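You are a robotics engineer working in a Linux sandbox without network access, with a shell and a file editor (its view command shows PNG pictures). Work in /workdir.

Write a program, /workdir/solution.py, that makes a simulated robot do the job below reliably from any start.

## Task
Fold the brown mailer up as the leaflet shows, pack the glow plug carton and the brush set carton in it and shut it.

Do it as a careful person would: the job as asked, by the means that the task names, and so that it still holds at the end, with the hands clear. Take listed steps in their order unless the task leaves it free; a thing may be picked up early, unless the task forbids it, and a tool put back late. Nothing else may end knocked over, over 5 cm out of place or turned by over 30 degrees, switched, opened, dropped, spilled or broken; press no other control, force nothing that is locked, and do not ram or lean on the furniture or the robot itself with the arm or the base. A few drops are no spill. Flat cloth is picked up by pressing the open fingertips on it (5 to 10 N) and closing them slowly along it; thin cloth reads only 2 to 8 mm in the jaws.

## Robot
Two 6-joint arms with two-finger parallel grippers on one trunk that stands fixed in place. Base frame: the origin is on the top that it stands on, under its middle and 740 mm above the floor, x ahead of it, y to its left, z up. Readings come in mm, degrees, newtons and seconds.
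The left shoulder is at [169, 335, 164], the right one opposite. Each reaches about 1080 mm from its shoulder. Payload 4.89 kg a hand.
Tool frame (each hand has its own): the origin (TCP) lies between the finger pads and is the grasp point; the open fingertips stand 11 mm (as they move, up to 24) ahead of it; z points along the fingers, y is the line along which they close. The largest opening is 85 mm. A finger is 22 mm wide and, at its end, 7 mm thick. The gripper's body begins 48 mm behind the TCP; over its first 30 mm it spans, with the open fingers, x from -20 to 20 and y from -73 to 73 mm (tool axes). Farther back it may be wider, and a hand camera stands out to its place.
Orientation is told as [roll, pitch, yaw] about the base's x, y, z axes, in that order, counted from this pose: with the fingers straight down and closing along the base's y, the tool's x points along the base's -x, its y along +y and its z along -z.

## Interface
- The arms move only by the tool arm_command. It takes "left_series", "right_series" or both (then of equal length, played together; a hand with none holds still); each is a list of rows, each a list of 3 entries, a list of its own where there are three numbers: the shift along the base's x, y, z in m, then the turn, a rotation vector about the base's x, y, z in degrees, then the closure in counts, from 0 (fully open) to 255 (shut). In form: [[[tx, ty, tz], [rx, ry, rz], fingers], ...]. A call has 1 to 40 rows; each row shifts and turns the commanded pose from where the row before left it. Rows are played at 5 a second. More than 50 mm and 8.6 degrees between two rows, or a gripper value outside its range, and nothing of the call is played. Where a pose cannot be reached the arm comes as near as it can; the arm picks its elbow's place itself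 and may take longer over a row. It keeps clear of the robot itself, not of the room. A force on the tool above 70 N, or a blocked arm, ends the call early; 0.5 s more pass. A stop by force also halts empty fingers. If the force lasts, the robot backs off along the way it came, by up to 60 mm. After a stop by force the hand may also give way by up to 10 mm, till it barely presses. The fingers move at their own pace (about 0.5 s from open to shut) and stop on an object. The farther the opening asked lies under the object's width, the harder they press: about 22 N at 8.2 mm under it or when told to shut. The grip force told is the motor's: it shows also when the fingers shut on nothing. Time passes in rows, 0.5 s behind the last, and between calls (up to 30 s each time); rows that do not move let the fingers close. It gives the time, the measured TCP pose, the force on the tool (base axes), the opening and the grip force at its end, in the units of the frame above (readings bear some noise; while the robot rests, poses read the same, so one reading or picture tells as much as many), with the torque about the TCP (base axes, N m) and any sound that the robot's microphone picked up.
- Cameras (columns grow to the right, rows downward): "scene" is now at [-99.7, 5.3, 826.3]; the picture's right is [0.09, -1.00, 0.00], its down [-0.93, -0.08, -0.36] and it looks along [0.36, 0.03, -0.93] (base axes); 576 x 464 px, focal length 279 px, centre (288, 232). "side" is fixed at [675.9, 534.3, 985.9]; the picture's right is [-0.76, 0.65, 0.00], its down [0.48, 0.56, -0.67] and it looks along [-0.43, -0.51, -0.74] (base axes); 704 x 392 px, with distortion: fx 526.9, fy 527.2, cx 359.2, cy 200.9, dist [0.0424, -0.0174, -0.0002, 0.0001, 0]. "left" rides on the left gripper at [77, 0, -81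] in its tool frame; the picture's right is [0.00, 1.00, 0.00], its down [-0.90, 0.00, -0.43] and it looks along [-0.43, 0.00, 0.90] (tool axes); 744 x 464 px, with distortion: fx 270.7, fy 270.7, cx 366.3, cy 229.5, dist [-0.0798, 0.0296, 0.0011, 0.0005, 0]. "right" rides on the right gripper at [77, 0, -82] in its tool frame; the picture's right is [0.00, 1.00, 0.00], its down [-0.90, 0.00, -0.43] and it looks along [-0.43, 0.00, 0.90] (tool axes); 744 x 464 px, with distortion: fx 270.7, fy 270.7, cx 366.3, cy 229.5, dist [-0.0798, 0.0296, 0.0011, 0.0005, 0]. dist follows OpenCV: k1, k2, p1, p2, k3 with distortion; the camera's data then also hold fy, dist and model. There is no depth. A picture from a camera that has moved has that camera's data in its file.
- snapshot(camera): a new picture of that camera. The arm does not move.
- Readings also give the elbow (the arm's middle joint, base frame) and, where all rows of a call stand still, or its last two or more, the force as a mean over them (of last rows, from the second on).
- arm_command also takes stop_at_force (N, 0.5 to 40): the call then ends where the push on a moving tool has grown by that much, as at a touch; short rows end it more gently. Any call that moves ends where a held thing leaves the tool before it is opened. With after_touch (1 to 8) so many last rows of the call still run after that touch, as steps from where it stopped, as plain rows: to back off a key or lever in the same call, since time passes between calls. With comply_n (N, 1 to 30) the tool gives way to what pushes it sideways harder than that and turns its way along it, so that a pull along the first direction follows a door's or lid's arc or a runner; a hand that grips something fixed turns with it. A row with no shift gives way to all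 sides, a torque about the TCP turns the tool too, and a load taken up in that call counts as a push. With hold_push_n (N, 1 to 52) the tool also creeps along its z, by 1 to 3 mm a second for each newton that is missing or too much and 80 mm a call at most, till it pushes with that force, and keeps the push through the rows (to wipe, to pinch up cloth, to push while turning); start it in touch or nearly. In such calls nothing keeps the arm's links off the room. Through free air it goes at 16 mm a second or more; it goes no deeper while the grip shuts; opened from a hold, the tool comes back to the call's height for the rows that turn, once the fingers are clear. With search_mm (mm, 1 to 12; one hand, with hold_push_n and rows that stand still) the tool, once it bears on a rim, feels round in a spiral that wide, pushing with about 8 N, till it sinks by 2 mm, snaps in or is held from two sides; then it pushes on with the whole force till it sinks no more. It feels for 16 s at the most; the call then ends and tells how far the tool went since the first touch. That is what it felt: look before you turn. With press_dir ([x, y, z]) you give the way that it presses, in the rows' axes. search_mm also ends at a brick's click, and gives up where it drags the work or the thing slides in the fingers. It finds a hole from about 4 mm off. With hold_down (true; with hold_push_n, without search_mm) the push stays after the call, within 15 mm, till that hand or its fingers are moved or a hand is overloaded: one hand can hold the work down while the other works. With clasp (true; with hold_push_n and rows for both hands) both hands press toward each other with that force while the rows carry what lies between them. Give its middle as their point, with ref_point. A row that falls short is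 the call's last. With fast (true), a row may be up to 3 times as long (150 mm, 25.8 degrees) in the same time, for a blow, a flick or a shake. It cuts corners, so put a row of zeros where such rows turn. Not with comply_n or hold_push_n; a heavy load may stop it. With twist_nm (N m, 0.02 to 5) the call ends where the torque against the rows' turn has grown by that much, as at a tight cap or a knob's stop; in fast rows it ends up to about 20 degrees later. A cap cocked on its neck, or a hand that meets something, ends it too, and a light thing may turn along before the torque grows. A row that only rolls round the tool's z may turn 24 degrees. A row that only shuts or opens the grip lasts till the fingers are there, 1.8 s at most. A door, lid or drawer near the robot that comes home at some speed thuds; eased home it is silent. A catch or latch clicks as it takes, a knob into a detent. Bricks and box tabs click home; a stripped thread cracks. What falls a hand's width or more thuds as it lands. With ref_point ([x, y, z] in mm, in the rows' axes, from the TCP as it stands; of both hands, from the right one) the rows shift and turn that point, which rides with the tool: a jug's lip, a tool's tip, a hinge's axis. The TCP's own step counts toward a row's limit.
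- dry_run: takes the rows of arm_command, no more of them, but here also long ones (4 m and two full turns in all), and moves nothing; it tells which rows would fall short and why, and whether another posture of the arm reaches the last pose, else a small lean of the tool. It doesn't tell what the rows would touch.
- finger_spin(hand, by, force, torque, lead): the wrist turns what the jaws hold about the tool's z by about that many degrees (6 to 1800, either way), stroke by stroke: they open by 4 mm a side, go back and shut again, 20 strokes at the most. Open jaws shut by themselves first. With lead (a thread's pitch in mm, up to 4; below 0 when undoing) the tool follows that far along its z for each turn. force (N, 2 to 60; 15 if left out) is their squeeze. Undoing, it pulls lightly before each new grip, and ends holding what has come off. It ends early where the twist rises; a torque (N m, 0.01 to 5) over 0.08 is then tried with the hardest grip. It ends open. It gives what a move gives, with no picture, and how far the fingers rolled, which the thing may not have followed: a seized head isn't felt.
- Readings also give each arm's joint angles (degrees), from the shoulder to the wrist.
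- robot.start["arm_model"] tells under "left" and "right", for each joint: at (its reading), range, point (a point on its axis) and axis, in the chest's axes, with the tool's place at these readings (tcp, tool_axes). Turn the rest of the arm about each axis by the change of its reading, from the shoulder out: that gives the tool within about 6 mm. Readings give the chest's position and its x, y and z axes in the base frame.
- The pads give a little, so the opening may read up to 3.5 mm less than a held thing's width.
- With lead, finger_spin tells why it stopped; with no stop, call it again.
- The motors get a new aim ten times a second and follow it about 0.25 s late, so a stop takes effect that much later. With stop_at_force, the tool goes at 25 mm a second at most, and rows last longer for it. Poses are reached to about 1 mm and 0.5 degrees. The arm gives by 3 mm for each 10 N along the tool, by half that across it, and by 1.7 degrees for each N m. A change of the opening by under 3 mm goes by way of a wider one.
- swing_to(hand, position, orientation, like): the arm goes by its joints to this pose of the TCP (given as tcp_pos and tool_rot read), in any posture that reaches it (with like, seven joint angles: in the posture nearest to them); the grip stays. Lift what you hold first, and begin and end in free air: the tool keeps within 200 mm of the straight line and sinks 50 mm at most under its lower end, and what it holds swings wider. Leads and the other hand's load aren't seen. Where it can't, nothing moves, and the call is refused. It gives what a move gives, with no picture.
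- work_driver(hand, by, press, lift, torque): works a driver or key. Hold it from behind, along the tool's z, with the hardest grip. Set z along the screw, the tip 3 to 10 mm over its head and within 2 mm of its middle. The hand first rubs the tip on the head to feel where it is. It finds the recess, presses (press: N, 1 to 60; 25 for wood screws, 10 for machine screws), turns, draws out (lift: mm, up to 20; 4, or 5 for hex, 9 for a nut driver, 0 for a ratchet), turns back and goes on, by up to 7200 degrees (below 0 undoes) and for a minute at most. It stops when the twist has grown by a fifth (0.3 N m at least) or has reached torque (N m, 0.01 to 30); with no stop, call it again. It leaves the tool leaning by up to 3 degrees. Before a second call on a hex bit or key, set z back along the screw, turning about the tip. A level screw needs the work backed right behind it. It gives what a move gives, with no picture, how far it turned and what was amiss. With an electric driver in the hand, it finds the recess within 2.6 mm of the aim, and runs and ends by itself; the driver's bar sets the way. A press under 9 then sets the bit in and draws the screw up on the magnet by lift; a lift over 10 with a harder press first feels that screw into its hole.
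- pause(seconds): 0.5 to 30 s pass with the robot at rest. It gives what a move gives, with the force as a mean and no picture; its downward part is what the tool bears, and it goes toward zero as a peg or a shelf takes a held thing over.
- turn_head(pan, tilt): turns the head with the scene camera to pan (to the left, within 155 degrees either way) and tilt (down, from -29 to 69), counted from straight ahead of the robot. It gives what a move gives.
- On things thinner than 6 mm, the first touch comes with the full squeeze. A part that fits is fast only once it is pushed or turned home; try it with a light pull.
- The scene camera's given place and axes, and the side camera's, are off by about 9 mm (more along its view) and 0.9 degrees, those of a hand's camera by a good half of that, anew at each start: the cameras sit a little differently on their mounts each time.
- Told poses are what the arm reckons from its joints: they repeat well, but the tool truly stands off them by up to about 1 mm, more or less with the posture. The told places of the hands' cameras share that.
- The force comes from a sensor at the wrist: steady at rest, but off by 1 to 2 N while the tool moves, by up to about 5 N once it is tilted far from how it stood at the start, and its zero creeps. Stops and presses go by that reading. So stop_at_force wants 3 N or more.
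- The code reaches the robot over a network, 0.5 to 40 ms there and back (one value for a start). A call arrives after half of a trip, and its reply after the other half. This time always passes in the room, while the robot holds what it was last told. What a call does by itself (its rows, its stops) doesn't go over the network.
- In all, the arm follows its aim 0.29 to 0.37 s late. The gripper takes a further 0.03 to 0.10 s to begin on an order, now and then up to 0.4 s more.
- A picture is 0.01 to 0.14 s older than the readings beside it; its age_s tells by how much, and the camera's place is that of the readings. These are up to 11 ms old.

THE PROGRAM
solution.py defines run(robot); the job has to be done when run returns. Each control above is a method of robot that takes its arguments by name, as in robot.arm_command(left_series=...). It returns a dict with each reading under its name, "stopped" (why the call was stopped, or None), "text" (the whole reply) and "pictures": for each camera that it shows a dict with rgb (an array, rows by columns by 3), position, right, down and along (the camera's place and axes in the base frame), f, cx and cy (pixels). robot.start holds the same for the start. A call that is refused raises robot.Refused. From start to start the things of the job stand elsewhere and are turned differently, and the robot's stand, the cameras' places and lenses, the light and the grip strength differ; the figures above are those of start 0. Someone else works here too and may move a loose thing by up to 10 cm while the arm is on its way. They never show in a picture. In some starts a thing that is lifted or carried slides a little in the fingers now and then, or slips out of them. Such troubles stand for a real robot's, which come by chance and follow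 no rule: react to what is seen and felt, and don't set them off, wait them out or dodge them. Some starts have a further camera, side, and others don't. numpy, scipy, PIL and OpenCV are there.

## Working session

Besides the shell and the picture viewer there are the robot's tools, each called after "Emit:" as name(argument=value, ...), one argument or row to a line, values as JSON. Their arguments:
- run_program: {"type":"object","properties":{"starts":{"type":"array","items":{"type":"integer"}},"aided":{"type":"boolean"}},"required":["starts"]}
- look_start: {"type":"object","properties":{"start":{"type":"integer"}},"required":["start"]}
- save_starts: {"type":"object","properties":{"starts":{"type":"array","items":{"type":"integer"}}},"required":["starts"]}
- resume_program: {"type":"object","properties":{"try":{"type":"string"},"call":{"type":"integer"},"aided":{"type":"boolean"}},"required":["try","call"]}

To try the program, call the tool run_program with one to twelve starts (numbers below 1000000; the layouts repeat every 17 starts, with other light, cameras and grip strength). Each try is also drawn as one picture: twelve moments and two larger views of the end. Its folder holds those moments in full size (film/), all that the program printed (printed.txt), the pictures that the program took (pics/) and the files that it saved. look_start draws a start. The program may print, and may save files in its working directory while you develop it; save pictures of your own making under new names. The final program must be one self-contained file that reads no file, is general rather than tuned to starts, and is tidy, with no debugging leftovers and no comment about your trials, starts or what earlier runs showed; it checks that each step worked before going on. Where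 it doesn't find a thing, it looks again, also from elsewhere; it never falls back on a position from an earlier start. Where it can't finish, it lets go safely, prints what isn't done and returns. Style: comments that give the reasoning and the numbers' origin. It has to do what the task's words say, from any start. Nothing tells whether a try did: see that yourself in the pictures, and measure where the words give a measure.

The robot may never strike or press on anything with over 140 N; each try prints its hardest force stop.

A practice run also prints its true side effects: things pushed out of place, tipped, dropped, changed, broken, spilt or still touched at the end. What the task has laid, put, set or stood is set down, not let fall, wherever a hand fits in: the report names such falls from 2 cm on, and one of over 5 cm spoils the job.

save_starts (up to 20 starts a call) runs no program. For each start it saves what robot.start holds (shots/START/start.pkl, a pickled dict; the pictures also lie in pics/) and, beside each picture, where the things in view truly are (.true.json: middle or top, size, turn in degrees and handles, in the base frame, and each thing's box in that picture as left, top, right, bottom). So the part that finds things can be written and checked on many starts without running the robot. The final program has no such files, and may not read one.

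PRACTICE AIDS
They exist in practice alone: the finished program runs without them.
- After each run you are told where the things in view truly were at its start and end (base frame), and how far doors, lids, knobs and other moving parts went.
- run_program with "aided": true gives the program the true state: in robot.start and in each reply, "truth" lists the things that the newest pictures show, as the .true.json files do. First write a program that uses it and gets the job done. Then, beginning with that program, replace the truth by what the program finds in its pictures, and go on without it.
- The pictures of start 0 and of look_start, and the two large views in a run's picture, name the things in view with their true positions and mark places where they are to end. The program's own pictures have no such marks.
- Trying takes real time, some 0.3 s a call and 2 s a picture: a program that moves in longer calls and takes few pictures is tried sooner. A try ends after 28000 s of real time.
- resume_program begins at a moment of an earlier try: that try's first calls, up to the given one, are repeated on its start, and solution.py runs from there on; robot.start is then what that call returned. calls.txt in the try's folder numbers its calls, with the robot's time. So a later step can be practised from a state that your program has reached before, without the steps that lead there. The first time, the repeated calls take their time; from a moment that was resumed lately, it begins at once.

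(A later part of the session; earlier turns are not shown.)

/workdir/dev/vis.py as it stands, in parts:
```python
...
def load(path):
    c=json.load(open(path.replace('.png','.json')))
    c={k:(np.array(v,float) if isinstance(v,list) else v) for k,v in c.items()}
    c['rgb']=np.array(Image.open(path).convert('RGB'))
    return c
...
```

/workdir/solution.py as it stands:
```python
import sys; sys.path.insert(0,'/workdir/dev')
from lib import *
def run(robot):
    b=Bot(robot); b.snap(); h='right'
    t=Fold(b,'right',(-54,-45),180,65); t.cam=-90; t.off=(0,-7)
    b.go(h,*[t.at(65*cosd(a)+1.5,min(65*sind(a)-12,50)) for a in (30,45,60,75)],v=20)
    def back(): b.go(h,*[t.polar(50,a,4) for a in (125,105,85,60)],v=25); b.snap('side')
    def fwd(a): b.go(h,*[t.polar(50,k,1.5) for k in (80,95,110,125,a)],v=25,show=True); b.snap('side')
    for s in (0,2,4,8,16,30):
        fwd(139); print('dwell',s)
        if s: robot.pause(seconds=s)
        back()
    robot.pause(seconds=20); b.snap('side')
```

```bash
cd /workdir; ls; ls runs | tail -5; wc -l dev/*.py solution.py; cat dev/lib.py
```

```text
dev
pics
runs
shots
solution.py
start0
029_start12
030_start12
031_start12
032_start12
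033_start12
   12 dev/dry.py
   70 dev/geo.py
  231 dev/lib.py
  142 dev/lib_old.py
   67 dev/plan.py
   30 dev/plan_view.py
   20 dev/vis.py
   13 solution.py
  585 total
import numpy as np, time
from collections import namedtuple
from scipy.spatial.transform import Rotation as Rot
np.set_printoptions(precision=1,suppress=True,linewidth=200)
A=lambda *a: np.array(a,float)
Z=A(0,0,1); H=('left','right'); SIDE={'left':1,'right':-1}; OTHER={'left':'right','right':'left'}
sind=lambda a: np.sin(np.radians(a)); cosd=lambda a: np.cos(np.radians(a))
atand=lambda y,x: np.degrees(np.arctan2(y,x))
wrap=lambda a: (a+180)%360-180
heading=lambda a: A(cosd(a),sind(a),0)
def unit(v): v=np.asarray(v,float); return v/np.linalg.norm(v)
def rot(ax,deg): return Rot.from_rotvec(unit(ax)*deg,degrees=True).as_matrix()
def tipd(w): return np.sqrt(57.15**2-(max(w,0)/2-5.6)**2)-33.25
def counts(w): return int(round(np.clip(255*(1-w/85.2),0,255)))
def tool(cam,lean):
    """cam: azimuth of the camera; lean: horizontal vector, degrees"""
    return Rot.from_rotvec(np.cross(Z,lean),degrees=True).as_matrix()@np.stack([heading(cam),heading(cam-90),-Z],1)
Pose=namedtuple('Pose','tcp cam lean w')
def untool(R):
    up=-R[:,2]; h=np.hypot(up[0],up[1]); lean=A(up[0],up[1],0)*(atand(h,up[2])/h if h>1e-9 else 0)
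    x=Rot.from_rotvec(-np.cross(Z,lean),degrees=True).apply(R[:,0]); return atand(x[1],x[0]),lean
def ik(h,p):
    m=A(1,-SIDE[h],1); R=tool(p.cam,p.lean); tz=R[:,2]*m; tx=R[:,0]*m
    B=A(60,-420,164); W=p.tcp*m-242*tz; d=W-B; r=np.hypot(d[0],d[1])
    j1=atand(d[1],d[0])-np.degrees(np.arcsin(min(1,134/r))); u=heading(j1); a=heading(j1+90)
    v=unit(np.cross(tz,a)); w2=W-100*v; w1=w2-127*a; x,z=(w1-B)@u,(w1-B)[2]
    j4=np.degrees(np.arccos(np.clip((x*x+z*z-425**2-392**2)/(2*425*392),-1,1)))
    j2=atand(x,z)-atand(392*sind(j4),425+392*cosd(j4)); j5=j2+j4-atand(-v[2],v@u)
    j7=atand(np.cross(-v,tx)@tz,-v@tx); E=B+425*(sind(j2)*u+cosd(j2)*Z); T=p.tcp*m; ty=np.cross(tz,tx); hw=max(p.w,0)/2
    caps={'base':(B-164*Z,B,70),'shoulder':(B,B+150*a,60),'upper':(B+138*a,E+138*a,52),'elbow':(E,E+150*a,58),'fore':(E+7*a,w1,42),
          'w1':(w1-10*a,w2,42),'w2':(w2-15*v,W,42),'w3':(W-15*tz,T-100*tz,42),'knuckle':(T-62*tz-(42+hw/4)*ty,T-62*tz+(42+hw/4)*ty,20),
          'cam':(T-90*tz+77*tx-10*ty,T-90*tz+77*tx+10*ty,20),'f1':(T+hw*ty+10*tz,T+(hw+15)*ty-35*tz,13),'f2':(T-hw*ty+10*tz,T-(hw+15)*ty-35*tz,13)}
    return A(j1,j2,j4,j5,np.degrees(np.arccos(-tz@a)),j7),{k:(c[0]*m,c[1]*m,c[2]) for k,c in caps.items()}
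MAST={'foot':(A(0,0,0),A(0,0,50),45),'bracket':(A(-60,0,85),A(25,0,85),30),'pole':(A(-10,0,100),A(-100,0,800),22)}
def gap(c1,c2):
    t=np.linspace(0,1,12)[:,None]; best=(1e9,'')
    for n1,(a,b,r) in c1.items():
        P=a+t*(b-a)
        for n2,(c,d,s) in c2.items():
            k=np.clip((P-c)@(d-c)/((d-c)@(d-c)),0,1)[:,None]; g=np.linalg.norm(P-c-k*(d-c),axis=1).min()-r-s
            if g<best[0]: best=(round(g),n1+'-'+n2)
    return best
def leaflet_caps(t):
    f=Frame(t['centre'][0],t['centre'][1],t['yaw']+90)
    return {'leaflet%d'%i:(f.p((-96+193*k,-205,265*k)),f.p((-96+193*k,205,265*k)),5) for i,k in enumerate(np.linspace(0,1,12))}
class Frame:
    def __init__(s,x,y,ang): s.o=A(x,y,0); s.ang=ang; s.M=rot(Z,ang)
    def p(s,q): return s.o+s.M@np.asarray(q,float)
    def inv(s,P): return s.M.T@(np.asarray(P,float)-s.o)
    def tip(s,q,cam,w=0,lean=0,toward=0,off=(0,0)):
        cam=cam+s.ang; lean=lean*heading(toward+s.ang)
        return Pose(s.p(q)-tool(cam,lean)@A(off[0],off[1],tipd(w)),cam,lean,w)
def truth_frame(b):
    t=b.truth['brown mailer']; return Frame(t['centre'][0],t['centre'][1],t['yaw']+90)
class Bot:
    def __init__(s,robot):
        s.robot=robot; s.r=robot.start; s.cmd={}; s.n=0; s.t0=time.time(); s.f=Frame(0,0,0)
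        s.truth={}; s.upd(); s.log=open('log.txt','w'); s.fresh={h:True for h in H}
        if 'brown mailer' in s.truth: s.f=truth_frame(s)
        for h in H: s.cmd[h]=s.pose(h,0 if s.W(h)<3 or s.r[h+'_finger_force']>5 else s.W(h))
    def upd(s):
        for t in s.r.get('truth',[]) or []: s.truth[t['name'].replace('brown mailer ','')]=t
    def pos(s,h): return np.array(s.r[h+'_tcp_pos'],float)
    def R(s,h): return Rot.from_euler('xyz',s.r[h+'_tool_rot'],degrees=True).as_matrix()@np.diag([-1.,1,-1])
    def F(s,h): return np.array(s.r[h+'_force'],float)
    def W(s,h): return s.r[h+'_gripper_width']
    def pose(s,h,w): return Pose(s.pos(h),*untool(s.R(h)),w)
    def tip(s,h,off=(0,0)): return s.f.inv(s.pos(h)+s.R(h)@A(off[0],off[1],tipd(s.W(h))))
    def rows(s,h,way,v,w):
        def unwrapped(p):
            j1=-SIDE[h]*ik(h,p)[0][0]; return p._replace(cam=j1+(p.cam-j1)%360)
        p=unwrapped(s.cmd[h]); out=[]; path=[]
        for q in map(unwrapped,way):
            n=int(max(1,np.ceil(np.linalg.norm(q.tcp-p.tcp)/v-1e-6),np.ceil(np.hypot(q.cam-p.cam,np.linalg.norm(q.lean-p.lean))/w-1e-6)))
            a=p
            for i in range(1,n+1):
                c=Pose(*[x+(y-x)*i/n for x,y in zip(p[:3],q[:3])],q.w)
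                rv=Rot.from_matrix(tool(c.cam,c.lean)@tool(a.cam,a.lean).T).as_rotvec(degrees=True)
                out.append([((c.tcp-a.tcp)/1000).tolist(),rv.tolist(),counts(q.w)]); path.append(c); a=c
            p=q
        return out,path
    def go(s,h,*way,v=45,w=8.2,tag='',show=False,**kw):
        if s.fresh[h] or np.linalg.norm(s.F(h))<1.2: s.cmd[h]=s.pose(h,s.cmd[h].w)
        rows,path=s.rows(h,way,v,w)
        o=ik(OTHER[h],s.pose(OTHER[h],s.W(OTHER[h])))[1]; K=[ik(h,p) for p in path]
        g=min(gap(k[1],{**o,**MAST,**(leaflet_caps(s.truth['leaflet']) if 'leaflet' in s.truth else {})}) for k in K[::-3]); el=max(k[0][2] for k in K); j7=max(abs(k[0][5]) for k in K)
        for i in range(0,len(rows),40):
            s.r=s.robot.arm_command(**{h+'_series':rows[i:i+40]},**kw); s.n+=1
            if s.r['stopped']: break
        s.upd(); s.cmd[h]=path[-1]; ex=s.extra()
        s.fresh[h]=bool(s.r['stopped']) or 'hold_push_n' in kw or 'out of reach' in ex; s.fresh[OTHER[h]]=True
        line=f"#{s.n} {s.r['time']:.0f}s {tag} {h[0]} tip{s.tip(h)} e{s.f.M.T@(s.pos(h)-path[-1].tcp)} F{s.f.M.T@s.F(h)} w{s.W(h)} gap{g} el{el:.0f} j7 {j7:.0f} {ex}"
        print(line,file=s.log,flush=True)
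        if show or (ex and 'touch' not in ex and 'left the tool' not in ex): print(line)
        if 'passed its limit' in ex or 'blocked' in ex: s.snap(); raise Exception('abort')
        return s.r
    def extra(s):
        return ' | '.join(l.replace('the force on the tool changed by as much as was asked; the commanded pose now lies on the row\'s line, as far along as the tool got','touch').replace('; the commanded pose is now the measured one','') for l in s.r['text'].split('\n') if not l.startswith(('time','left_','right_','chest','head pan','left joints','right joints','truth','stops so')))[:200]
    def snap(s,cam='scene'):
        r=s.robot.snapshot(camera=cam); s.n+=1
        tt=r.get('truth',[]) or []
        for t in tt: s.truth[t['name'].replace('brown mailer ','')]=t
        short=lambda n: ''.join(w[0] for w in n.replace('brown mailer ','').split()).upper()
        if tt: print(f'#{s.n} {cam}',' '.join(f"{short(t['name'])}={t['now']:.0f}" for t in sorted(tt,key=lambda t:t['name']) if 'now' in t and abs(t['now'])>1.5), *[ (t['centre'],t['yaw'],t.get('tilt')) for t in tt if t['name']=='brown mailer'])
        if 'brown mailer' in s.truth: s.f=truth_frame(s)
        return r['pictures'][cam]
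    def hold(s,h,X,Y,cam,w=60,force=30,z=3,up=120,lean=0,toward=0):
        s.go(h,*[s.f.tip((X,Y,k),cam,w,lean,toward) for k in (up,z+14,z+4)],tag='hold')
        s.go(h,*[s.pose(h,w)]*3,hold_push_n=force,hold_down=True,press_dir=[0,0,-1],tag='hold')
    def up(s,h,z,**kw):
        p=s.pose(h,s.cmd[h].w); p=p._replace(tcp=A(p.tcp[0],p.tcp[1],z+24))
        for i in range(2):
            if not s.go(h,p,tag='up',**kw)['stopped']: break
    def slide(s,h,X,Y,z,cam,goal,up=120,w=50):
        f=s.f
        s.go(h,f.tip((X,Y,up),cam,w),f.tip((X,Y,z+50),cam,w),tag='over')
        s.go(h,f.tip((X,Y,z+4),cam,w),stop_at_force=5,tag='down')
        s.go(h,s.cmd[h]._replace(w=0),tag='pinch',show=True)
        n=int(abs(goal.ang-f.ang)/10)+1; z=s.tip(h)[2]
        s.go(h,*[Frame(*(f.o+(goal.o-f.o)*t)[:2],f.ang+(goal.ang-f.ang)*t).tip((X,Y,z),cam) for t in np.linspace(0,1,n+1)[1:]],v=20,w=5,tag='slide',show=True)
        s.f=goal
        s.go(h,s.cmd[h]._replace(w=w),tag='open'); s.up(h,up)

class Fold:
    """panel of length L that lies from the point hinge (X,Y) along azimuth az"""
    def __init__(s,b,h,hinge,az,L,cam_out=False):
        s.b,s.h,s.L=b,h,L; s.o=A(hinge[0],hinge[1],1.5); s.e=heading(az)
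        s.az=az; s.lean=0; s.cam=az if cam_out else az+180; s.off=(-11 if cam_out else 11,0)
    def at(s,u,z): return s.b.f.tip(s.o+u*s.e+z*Z,s.cam,0,s.lean,s.az,off=s.off)
    def polar(s,r,a,n=0): return s.at(r*cosd(a)+n*sind(a),r*sind(a)-n*cosd(a))
    def u(s): return (s.b.tip(s.h,s.off)-s.o)@s.e
    def lift(s,preload,top,up=100,hover=-0.3,clear=6,low=12,tilt=0):
        b,h,L=s.b,s.h,s.L
        b.go(h,s.at(L+clear,up),s.at(L+clear,low),tag='over')
        b.go(h,s.at(L+clear,-6),stop_at_force=3,v=4,tag='table')
        s.o[2]=b.tip(h)[2]+1.5; z0=-1.5+hover
        b.go(h,s.at(L+clear,z0),s.at(L-8,z0),stop_at_force=4,v=2,tag='edge')
        u=s.u(); print('edge off %.1f z0 %.1f'%(u-L,s.o[2]-1.5)); s.o+=(u-L)*s.e
        b.go(h,s.at(L-preload,z0-0.5),v=4,tag='preload',show=True)
        way=[]
        for a in [3,7,12,18]+list(np.linspace(25,top,int((top-25)/7.5)+1)):
            s.lean=tilt*a/top; way.append(s.polar(L-preload,a,1.5))
        b.go(h,*way,tag='lift',show=True)
        if np.linalg.norm(b.F(h))<1: b.snap(); raise Exception('slipped')
        b.go(h,s.polar(L+6,top,1.5),s.polar(L+25,top,1.5),tag='release')
    def push(s,rest,top,back,r=None,up=None):
        b,h,L=s.b,s.h,s.L; r=r or L-15
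        P=lambda a: s.at(L*cosd(a)+1.5,min(L*sind(a)-12,r)) if a<90 else s.polar(r,a,1.5)
        z=max(L*sind(rest-8)-12,4); u=L*cosd(rest-12)+10
        b.go(h,s.at(u,up or z+70),s.at(u,z),tag='behind')
        b.go(h,*[P(a) for a in np.linspace(rest,top,int((top-rest)/7)+1)],v=20,tag='push',show=True)
        b.go(h,*[s.polar(r,a,4) for a in np.linspace(top,90,4)],s.at(L*cosd(back)+12,r),s.at(L*cosd(back)+12,L+30),v=25,tag='back')

def fold_ear(b,h,sx,sy,top=140,lean=28,xw=58):
    f=b.f; T=lambda X,Y,z: f.tip((sx*X,sy*Y,z),sy*90,0,lean,sy*90)
    along=lambda X,Y,z,d: T(X,Y+d*sind(lean),z+d*cosd(lean))
    x0=xw+32
    b.go(h,T(x0,165,110),T(x0,150,24),T(x0,128,24),tag='ear0')
    way=[T(xw-38*sind(a),87+38*cosd(a),24) for a in np.arange(-15,top-17,12)]
    b.go(h,*way,v=15,tag='ear',show=True)
    b.go(h,T(14,90,24),T(8,125,24),T(8,150,110),v=25,tag='ear2')

def roll(b,h,sy,rest=35,X=-10,lean=0,cam=180):
    f=b.f; w=42
    def T(Y,z,w=w): return f.tip((X,sy*(Y+w/2+3.5),z),cam,w,lean,180)   # Y: middle of the inner fingertip
    L=135
    b.go(h,T(90+L*cosd(rest-12)+15,150),T(90+L*cosd(rest-12)+15,L*sind(rest-8)-12),tag='behind')
    way=[T(90.5+L*cosd(a)+7,min(L*sind(a)-12,108)) for a in np.arange(rest,91,11)]
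    b.go(h,*way,v=20,tag='raise',show=True); b.snap('side')
    way=[T(87-36*sind(a)+5*cosd(a),67+36*cosd(a)+3*sind(a)) for a in np.arange(0,91,15)]
    b.go(h,*way,v=20,tag='over',show=True); b.snap('side')
    b.go(h,T(51.5,55),T(53,40),T(56,28),v=8,tag='down',show=True); b.snap('side')
    way=[f.tip((X,sy*(96-k/2),28),cam,k,lean,180) for k in (34,28,22,17)]
    b.go(h,*way,tag='close',show=True); b.snap('side')
    b.go(h,*[f.tip((X,sy*87.5,28),cam,0,lean,180)]*3,tag='pinch',show=True); b.snap('side')
    b.go(h,*[f.tip((X,sy*87.5,30),cam,25,lean,180)]*2,f.tip((X-120*sind(lean),sy*87.5,150),cam,25,lean,180),tag='off',show=True)

class Fake:
    class Refused(Exception): pass
    def __init__(s,frame,poses,leaflet=None):
        s.p={h:[p.tcp.copy(),tool(p.cam,p.lean),p.w] for h,p in poses.items()}; s.t=0
        s.start=s.read(); s.start['truth']=[dict(name='brown mailer',centre=list(frame.o),yaw=frame.ang-90)]+([dict(name='leaflet',centre=leaflet[:2],yaw=leaflet[2])] if leaflet else [])
    def read(s):
        r=dict(stopped=None,text='',time=s.t,pictures={c:None for c in('scene','side','left','right')})
        for h,(p,R,w) in s.p.items():
            r.update({h+'_tcp_pos':p.copy(),h+'_tool_rot':Rot.from_matrix(R@np.diag([-1.,1,-1])).as_euler('xyz',degrees=True),h+'_force':[0,0,1.5],h+'_gripper_width':round(w),h+'_finger_force':0})
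        return r
    def snapshot(s,camera): return s.read()
    def arm_command(s,left_series=None,right_series=None,**kw):
        for h,rows in (('left',left_series),('right',right_series)):
            for d,rv,c in rows or []:
                P=s.p[h]; P[0]=P[0]+1000*np.array(d); P[1]=Rot.from_rotvec(rv,degrees=True).as_matrix()@P[1]; P[2]=85.2*(1-c/255); s.t+=.2
            if rows and 'stop_at_force' in kw: P[0]=P[0]-6*unit(d)
        return s.read()


def bite(t,force,clear=8,low=12,up=100):
    """fingertip onto the table beside the edge, then against it till it pushes with force; returns the commanded u"""
    b,h,L=t.b,t.h,t.L
    b.go(h,t.at(L+clear,up),t.at(L+clear,low),tag='over'); F0=b.F(h)
    b.go(h,t.at(L+clear,-6),stop_at_force=3,v=4,tag='table')
    t.o[2]=b.tip(h)[2]+1.5; u=L-force/3+1
    for i in range(6):
        b.go(h,t.at(u,-1.8),v=5,tag='bite'); F=(b.F(h)-F0)@b.f.M@t.e
        print('bite u-L %.1f true %.1f F %.1f Fz %.1f'%(u-L,t.u()-L,F,b.F(h)[2]))
        if F>force-2 or isinstance(b.robot,Fake): break
        u-=min((force-F)/2.8,3)
    t.o+=(t.u()+F/7-L)*t.e
    return F
def lift_side(b,h,sy,top=80):
    t=Fold(b,h,(0,sy*155.5),sy*90,70.5,True); L=t.L
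    bite(t,14); pre=5.5
    way=[]
    for a in [3,7,12,18]+list(np.linspace(25,top,int((top-25)/7.5)+1)):
        t.lean=15*a/top; way.append(t.polar(L-pre-1.5*a/top,a*0.96,1.5))
    b.go(h,*way[:7],tag='lift1',show=True); b.snap('side')
    b.go(h,*way[7:],tag='lift2',show=True); b.snap('side')
    b.go(h,t.polar(L+6,top,1.5),t.polar(L+25,top,1.5),tag='release'); b.snap('side')

def roll(b,h,sy,X=-5,cam=180):
    def T(Y,z,w,lean): return b.f.tip((X,sy*Y,z),cam,w,lean,sy*90,off=(0,-sy*(w/2+3.5)*(1 if cam==180 else -1)))   # middle of the inner fingertip
    def go(way,tag,**k): b.go(h,*way,tag=tag,show=True,**k); b.snap('side')
    b.go(h,T(238,110,0,20),T(238,15,0,20),tag='behind')
    go([T(216,18,0,20),T(202,36,0,20),T(190,53,0,20)],'A1',v=12)
    go([T(93+110*cosd(a),110*sind(a),0,20) for a in range(35,71,7)],'A2',v=15)
    go([T(93+110*cosd(a),110*sind(a),0,20) for a in range(77,106,7)],'A3',v=15)
    go([T(56,100,20,20),T(53,90,40,20),T(52,80,50,20),T(52,70,50,20)],'B2',v=10)
    go([T(52,55,50,15),T(55,42,46,8)],'B3',v=8)
    go([T(62,34,36,3),T(70,30,22,0)],'B4',v=6)
    go([T(76,30,15,0)]+[b.f.tip((X,sy*87.3,29),cam,0)]*3,'pinch',v=6)
    go([b.f.tip((X,sy*87.3,32),cam,25)]*2+[b.f.tip((X,sy*87.3,130),cam,25)],'off')
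```

```bash
cd /workdir; cat dev/geo.py; cat dev/plan.py; cat solution.py; cat dev/dry.py; cat dev/vis.py
```

```text
import sys; sys.path.insert(0,'/workdir/dev')
from lib import *
# name: parent, hinge point, direction in which the panel lies from it, outline
def panels():
    P={'base':(None,None,None,[(-54,-90.5),(54,-90.5),(54,90.5),(-54,90.5)]),
       'FW':('base',(-54,0),180,[(-54,-87),(-54,87),(-119,87),(-119,-87)]),
       'BW':('base',(54,0),0,[(54,-87),(54,87),(119,87),(119,-87)]),
       'L':('BW',(119,0),0,[(119,-80),(119,80),(224,80),(224,-80)]),
       'TF':('L',(224,0),0,[(224,-74.5),(224,74.5),(270,74.5),(282,60),(282,-60),(270,-74.5)])}
    for n,s in (('L',1),('R',-1)):
        m=lambda pts,sx=1:[(sx*x,s*y) for x,y in pts]
        ear=[(57.5,87),(116.5,87),(115,113),(101,137.5),(57.5,137.5)]
        P[n+'FE']=('FW',(0,s*87),s*90,m(ear,-1)); P[n+'BE']=('BW',(0,s*87),s*90,m(ear))
        P[n+'LW']=('L',(0,s*80),s*90,m([(122,80),(125,95),(136,114),(165,135),(198,135),(217,80)]))
        P[n+'OW']=('base',(0,s*90.5),s*90,m([(-55.5,90.5),(55.5,90.5),(55.5,155.5),(-55.5,155.5)]))
        P[n+'WT']=(n+'OW',(0,s*155.5),s*90,m([(-55.5,155.5),(55.5,155.5),(51.5,162),(-51.5,162)]))
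        P[n+'IW']=(n+'WT',(0,s*162),s*90,m([(-51.5,162),(51.5,162),(49,226),(-49,226)]))
    return P
PAN=panels()
def fk(ang):
    T={}
    for n,(par,hp,az,out) in PAN.items():
        if par is None: T[n]=(np.eye(3),np.zeros(3)); continue
        R=rot(np.cross(heading(az),Z),ang.get(n,0)); h=A(*hp,1.5); Rp,tp=T[par]
        T[n]=(Rp@R,Rp@(h-R@h)+tp)
    return T
def boxpts(x,y,z,step=5):
    g=[np.linspace(a,b,max(2,int(abs(b-a)/step)+2)) for a,b in (x,y,z)]
    P=np.stack(np.meshgrid(*g),-1).reshape(-1,3)
    on=np.zeros(len(P),bool)
    for i in range(3): on|=(P[:,i]==g[i][0])|(P[:,i]==g[i][-1])
    return P[on]
def bar(a,b,hx,r):
    out=[]
    for t in np.linspace(0,1,12):
        c=np.array(a)*(1-t)+np.array(b)*t
        for k in range(8): out+=[(x,c[0]+r*cosd(45*k),c[1]+r*sind(45*k)) for x in np.linspace(-hx,hx,5)]
    return np.array(out)
_c={}
def cloud(w):
    w=round(w)
    if w in _c: return _c[w]
    t=tipd(w); h=w/2; parts={}
    side=lambda P: np.vstack([P,P*A(1,-1,1)])
    parts['pad']=side(boxpts((-11,11),(h,h+7),(t-37.5,t),4))
    kn=(62+h/4,-62)
    parts['link']=side(np.vstack([bar((h+10,t-30),(h+25,t-51),13,6),bar((h+7,t-51),(13,-78),19.5,6),bar((h+25,t-51),(kn[0]-6,kn[1]),13,6),bar((kn[0]-6,kn[1]),(31,-84),13,6)]))
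    ring=np.array([(43*cosd(a),43*sind(a),z) for a in range(0,360,12) for z in np.arange(-290,-79,8)])
    parts['body']=np.vstack([boxpts((-20,20),(-30,30),(-80,-48),7),ring])
    parts['cam']=boxpts((45,97),(-21,21),(-112,-72),7)
    _c[w]=parts; return parts
def dist(P,n,T):
    R,t=T[n]; q=(P-t)@R; out=np.array(PAN[n][3],float); e=np.roll(out,-1,0)-out
    d=q[:,None,:2]-out; k=np.clip((d*e).sum(-1)/(e*e).sum(-1),0,1); de=np.linalg.norm(d-k[...,None]*e,axis=-1).min(1)
    cr=d[...,0]*e[:,1]-d[...,1]*e[:,0]; de[(cr>0).all(1)|(cr<0).all(1)]=0
    return np.hypot(de,q[:,2]-1.5).min()-1.5
def world(p): R=tool(p.cam,p.lean); return {k:p.tcp+v@R.T for k,v in cloud(p.w).items()}
def clear(p,ang,skip=(),lim=10):
    T=fk(ang); out=[]
    for k,P in world(p).items():
        if P[:,2].min()<lim and k!='pad': out.append((round(P[:,2].min()),k+'-table'))
        for n in PAN:
            if k+'-'+n in skip or n in skip or (k=='pad' and ang.get(n,0)==0 and n in('base','LOW','ROW','LWT','RWT','LIW','RIW')): continue
            d=dist(P,n,T)
            if d<lim: out.append((round(d),k+'-'+n))
    return sorted(out)
def between(p,q):
    from scipy.spatial import cKDTree
    return round(cKDTree(np.vstack(list(world(p).values()))).query(np.vstack(list(world(q).values())))[0].min())
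F0=Frame(0,0,0)
import sys; sys.path.insert(0,'/workdir/dev')
from geo import *
import lib
class Fr:
    """box frame; s=-1 mirrors Y"""
    def __init__(f,x,y,ang,s=1): f.o=A(x,y,0); f.ang=ang; f.s=s; f.M=rot(Z,ang)@np.diag([1.,s,1])
    def side(f,s): return Fr(*f.o[:2],f.ang,s)
    def p(f,q): return f.o+np.asarray(q,float)@f.M.T
    def inv(f,P): return (np.asarray(P,float)-f.o)@f.M
    def tip(f,q,cam,w=0,lean=(0,0),off=(0,0)):
        cam=f.ang+f.s*cam; lean=f.M@A(*lean,0)
        return Pose(f.p(q)-tool(cam,lean)@A(off[0],f.s*off[1],tipd(w)),cam,lean,w)
def caps(d): return np.array([[*a,*b,r] for a,b,r in d.values()])
def vgap(c1,c2):
    t=np.linspace(0,1,9)[:,None,None]; P=(c1[:,:3]+t*(c1[:,3:6]-c1[:,:3]))[:,:,None]-c2[:,:3]; d=c2[:,3:6]-c2[:,:3]
    k=np.clip((P*d).sum(-1)/(d*d).sum(-1),0,1)[...,None]
    return (np.linalg.norm(P-k*d,axis=-1)-c1[:,6,None]-c2[:,6]).min()
CM=caps(MAST)
def against(f,name,ang,X,Y,cam,lean):
    """closed fingertips against the outside of a panel at its flat point X,Y"""
    R,t=fk(ang)[name]; n=-R[:,2]; Rt=tool(cam,A(*lean,0))
    reach=11*abs(n@Rt[:,0])+7*abs(n@Rt[:,1])+max(0,12*n@Rt[:,2])
    return f.tip(R@A(X,Y,0)+t+reach*n,cam,0,lean)
UP=dict(FW=88,BW=88,TF=55)
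def back_ear(f): return [against(f,'LBE',{**UP,'LBE':a},82,127,180,(-18,42)) for a in range(-25,156,15)]
def front_ear(f): return [against(f,'LFE',{**UP,'LFE':a},-82,127,90,(-10,10)) for a in range(-25,156,15)]
def wing(f): return [against(f,'LLW',{**UP,'LLW':a},172,122,180,(-18-max(0,a-60)/4,42-max(0,a-60)/12)) for a in range(-10,156,15)]
def fork(f,Y,z,w,lean): return f.tip((-8,Y,z),180,w,(-7,lean),off=(0,-w/2-3.5))
def stages(f):
    T=f.tip
    inb=T((-10,-55,3),-90,50,(-8,-5))
    return dict(
     tuck=(T((140,0,3),180,60,(-12,0)),[T((305,0,0),180),T((255,0,55),180)]),
     tuck_out=(T((160,0,3),180,60),[T((305,0,0),0),T((255,0,55),0,0,(15,0))]),
     blift=(T((-15,-10,3),180,70),[T((250,40,25),90,70),T((225,40,25),90),T((115,40,185),90)]),
     bpush=(T((0,-208,3),-90,70),[T((215,40,70),180),T((215,40,200),180),T((65,40,160),180),T((15,40,30),180)]),
     bpush_out=(T((0,-208,3),-90,70),[T((215,40,70),0),T((215,40,200),0),T((65,40,160),0),T((15,40,30),0)]),
     bpush_side=(T((0,-208,3),-90,70),[T((215,40,70),90),T((215,40,200),90),T((65,40,160),90),T((15,40,30),90)]),
     flift=(T((5,-15,3),-155,70,(-3,0)),[T((-140,40,0),180),T((-87,40,55),180,0,(-15,0))]),
     flift_first=(T((25,0,3),0,70),[T((-140,35,0),180),T((-87,35,55),180,0,(-15,0))]),
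     flift_first_in=(T((40,0,3),0,70,(12,0)),[T((-140,35,0),0),T((-87,35,55),0)]),
     fpush=(T((0,-195,3),-90,70),[T((-135,45,15),90),T((-15,45,30),90,0,(-10,0))]),
     fear=(inb,front_ear(f)[::4]), bear=(inb,back_ear(f)[::4]),
     slift=(inb,[T((0,247,0),90),T((0,185,60),90,0,(0,15))]),
     roll=(inb,[fork(f,238,15,0,20),fork(f,130,105,0,20),fork(f,52,70,50,20),fork(f,62,34,36,3)]),
     wing=(T((-10,-96,68),-90,60,(0,-20)),wing(f)[::3]),
     shut=(T((-10,-96,68),-90,60,(0,-20)),[T((55,30,200),90,55,(10,0)),T((-15,30,80),90,60,(-20,0))]))
def margins(f,name,wall=None):
    """worker is the arm on the +Y side"""
    W='left' if f.M[1,1]>0 else 'right'; hp,ws=stages(f)[name]
    out=dict(el=99,j7=99,arm=99,mast=99,wall=99); jh,ch=ik(OTHER[W],hp); ch=caps(ch)
    for j,c,w in [(jh,ch,0)]+[(k[0],caps(k[1]),1) for k in (ik(W,p) for p in ws)]:
        out['el']=min(out['el'],153-j[2]); out['j7']=min(out['j7'],170-abs(j[5])); out['mast']=min(out['mast'],vgap(c,CM))
        if w: out['arm']=min(out['arm'],vgap(c,ch))
        if wall:
            for P in (c[4:,:3],c[4:,3:6]): out['wall']=min(out['wall'],(((wall-P[:,0])*cosd(36)+P[:,2]*sind(36))-c[4:,6]).min())
    return {k:round(v) for k,v in out.items()}
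if __name__=='__main__':
    f=Fr(0,0,0)
    for nm,fn,pan in (('back_ear',back_ear,'LBE'),('front_ear',front_ear,'LFE'),('wing',wing,'LLW')):
        for p,a in zip(fn(f),range(-25 if nm!='wing' else -10,156,15)):
            base={**UP,'LFE':88 if nm!='front_ear' else 0,'LBE':88 if nm=='wing' else -20,pan:a}
            if nm=='wing': base.update(LOW=90,LWT=90,LIW=90)
            print(nm,a,p.tcp,clear(p,base,lim=9),between(p,stages(f)['wing' if nm=='wing' else 'bear'][0]))
    for x,y,a,s,wall in ((165,-85,0,-1,335),(250,-90,0,-1,335),(250,-90,0,1,335),(260,100,180,-1,None),(260,100,180,1,None)):
        print(x,y,a,s)
        for n in stages(f): print('  ',n,margins(Fr(x,y,a,s),n,wall))
import sys; sys.path.insert(0,'/workdir/dev')
from lib import *
def run(robot):
    b=Bot(robot); b.snap(); h='right'
    t=Fold(b,'right',(-54,-45),180,65); t.cam=-90; t.off=(0,-7)
    b.go(h,*[t.at(65*cosd(a)+1.5,min(65*sind(a)-12,50)) for a in (30,45,60,75)],v=20)
    def back(): b.go(h,*[t.polar(50,a,4) for a in (125,105,85,60)],v=25); b.snap('side')
    def fwd(a): b.go(h,*[t.polar(50,k,1.5) for k in (80,95,110,125,a)],v=25,show=True); b.snap('side')
    for s in (0,2,4,8,16,30):
        fwd(139); print('dwell',s)
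        if s: robot.pause(seconds=s)
        back()
    robot.pause(seconds=20); b.snap('side')
"""python3 dev/dry.py x y ang : plays solution.py without physics, prints tight spots"""
import sys,os,runpy,io,contextlib,re
sys.path.insert(0,'/workdir/dev'); os.chdir('/tmp')
import lib; from lib import *
x,y,a=map(float,sys.argv[1:4])
lib.Bot.snap=lambda s,cam=None: None
rb=Fake(Frame(x,y,a),{'left':Pose(A(300,200,260),90,A(0,0,0),0),'right':Pose(A(300,-200,260),-90,A(0,0,0),0)},(571,148,-87))
with contextlib.redirect_stdout(io.StringIO()): runpy.run_path('/workdir/solution.py')['run'](rb)
for l in open('log.txt'):
    g,el,j7=map(int,re.search(r"gap\((-?\d+).* el(\d+) j7 (\d+)",l).groups())
    if g<12 or el>153 or j7>165: print(re.sub(r' e\[.*?\] F\[.*?\]','',l.strip()))
print('end',rb.t)
import numpy as np, json, cv2
from PIL import Image
def load(path):
    c=json.load(open(path.replace('.png','.json')))
    c={k:(np.array(v,float) if isinstance(v,list) else v) for k,v in c.items()}
    c['rgb']=np.array(Image.open(path).convert('RGB'))
    return c
def project(c,P):
    d=np.asarray(P,float)-c['position']
    z=d@c['along']; x=d@c['right']/z; y=d@c['down']/z
    if 'dist' in c:
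        k1,k2,p1,p2,k3=c['dist']; r2=x*x+y*y; s=1+k1*r2+k2*r2*r2+k3*r2**3
        x,y=x*s+2*p1*x*y+p2*(r2+2*x*x), y*s+p1*(r2+2*y*y)+2*p2*x*y
    return np.stack([c['cx']+c['f']*x,c['cy']+c.get('fy',c['f'])*y],-1)
def ortho(c,o,ang,xr,yr,res,z):
    X,Y=np.meshgrid(np.arange(xr[0],xr[1],res),np.arange(yr[1],yr[0],-res))
    a=np.radians(ang)
    P=np.stack([o[0]+X*np.cos(a)-Y*np.sin(a),o[1]+X*np.sin(a)+Y*np.cos(a),0*X+z],-1)
    uv=project(c,P).astype(np.float32)
    return cv2.remap(c['rgb'],uv[...,0],uv[...,1],cv2.INTER_CUBIC)
```

View /workdir/start0/pics/000_scene.png

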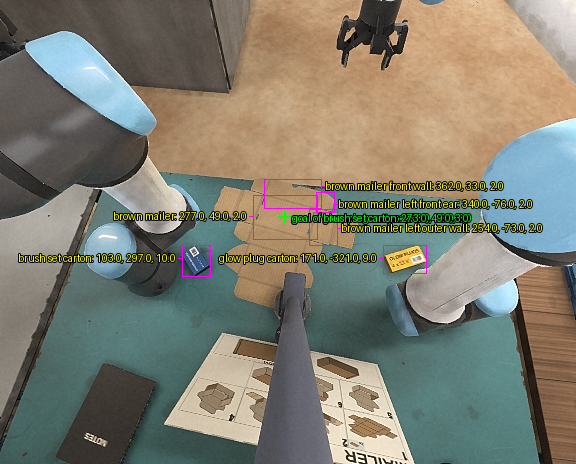

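View /workdir/start0/pics/000_side.png

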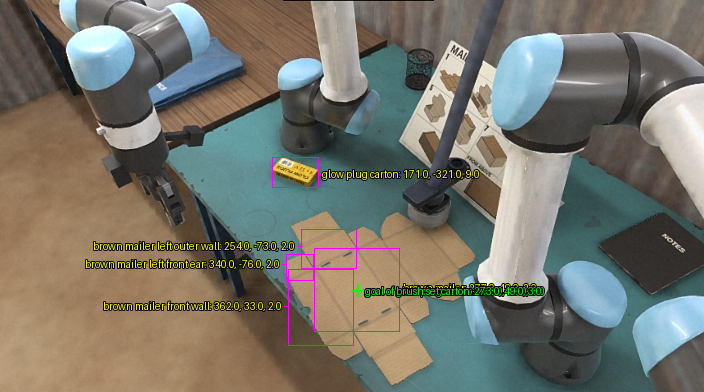

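```bash
cd /workdir; ls pics | head -80; ls runs/028_start12 runs/028_start12/pics | head -60; cat dev/plan_view.py; python3 -c "
import json
for t in json.load(open('shots/12/pics/000_scene.true.json'))[:40]: print(t)
" 2>&1 | cut -c1-330 | head -40
```

```text
m0.png
m1.png
plans.png
t.png
wing.png
runs/028_start12:
calls.txt
film
film.png
log.txt
pics
printed.txt
solution.py

runs/028_start12/pics:
123_scene.json
123_scene.png
129_side.json
129_side.png
132_side.json
132_side.png
134_side.json
134_side.png
135_scene.json
135_scene.png
import json,glob,numpy as np,cv2
from PIL import Image
half=[(-119,0),(-119,87),(-116.5,87),(-115,113),(-101,137.5),(-57.5,137.5),(-55.5,137.5),(-55.5,155.5),(-51.5,162),(-49,226),(49,226),(51.5,162),(55.5,155.5),(55.5,137.5),(101,137.5),(115,113),(117,87),(122,80),(125,95),(136,114),(165,135),(198,135),(217,80),(224,80),(224,74.5),(270,74.5),(282,60),(282,0)]
out=np.array(half+[(x,-y) for x,y in half[::-1]])
def things(s):
    d={}
    for f in glob.glob(f'shots/{s}/pics/*.true.json'):
        for t in json.load(open(f))['things']: d[t['name']]=t
    return d
def R(a): a=np.radians(a); return np.array([[np.cos(a),-np.sin(a)],[np.sin(a),np.cos(a)]])
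if __name__=='__main__':
  tiles=[]
  for s in [2,3,7,9,10,12,14,0,1,4,5,6,8,11,13,15,16]:
    im=np.full((330,400,3),255,np.uint8)
    P=lambda p: np.stack([200-p[...,1]/3,230-p[...,0]/3],-1).round().astype(np.int32)
    for x in range(-200,700,100): cv2.line(im,tuple(P(np.array([x,600.]))),tuple(P(np.array([x,-600.]))),(230,230,230))
    for n,t in things(s).items():
        if 'size' not in t or 'centre' not in t: continue
        c=np.array(t['centre'][:2])
        if n=='brown mailer': cv2.polylines(im,[P(c+out@R(t['yaw']+90).T)],True,(160,100,30),1)
        else:
            q=np.array([(1,1),(1,-1),(-1,-1),(-1,1)])*np.array(t['size'][:2])/2
            col=(220,180,0) if 'glow' in n else (0,0,255) if 'brush set' in n else (0,0,0)
            cv2.polylines(im,[P(c+q@R(t['yaw']).T)],True,col,1)
            if col==(0,0,0): cv2.putText(im,n[:9],tuple(P(c)-[20,0]),0,0.35,col)
    for c,r in (((0,0),45),((60,420),75),((60,-420),75)): cv2.circle(im,tuple(P(np.array(c,float))),r//3,(255,0,0))
    cv2.putText(im,str(s),(5,20),0,0.7,(0,0,0)); cv2.rectangle(im,(0,0),(399,329),(0,0,0))
    tiles.append(im)
  tiles+= [tiles[0]*0]*3
  Image.fromarray(np.vstack([np.hstack(tiles[i:i+5]) for i in range(0,20,5)])).save('pics/plans.png')
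Traceback (most recent call last):
  File "<string>", line 3, in <module>
    for t in json.load(open('shots/12/pics/000_scene.true.json'))[:40]: print(t)
             ~~~~~~~~~~~~~~~~~~~~~~~~~~~~~~~~~~~~~~~~~~~~~~~~~~~~^^^^^
KeyError: slice(None, 40, None)
```

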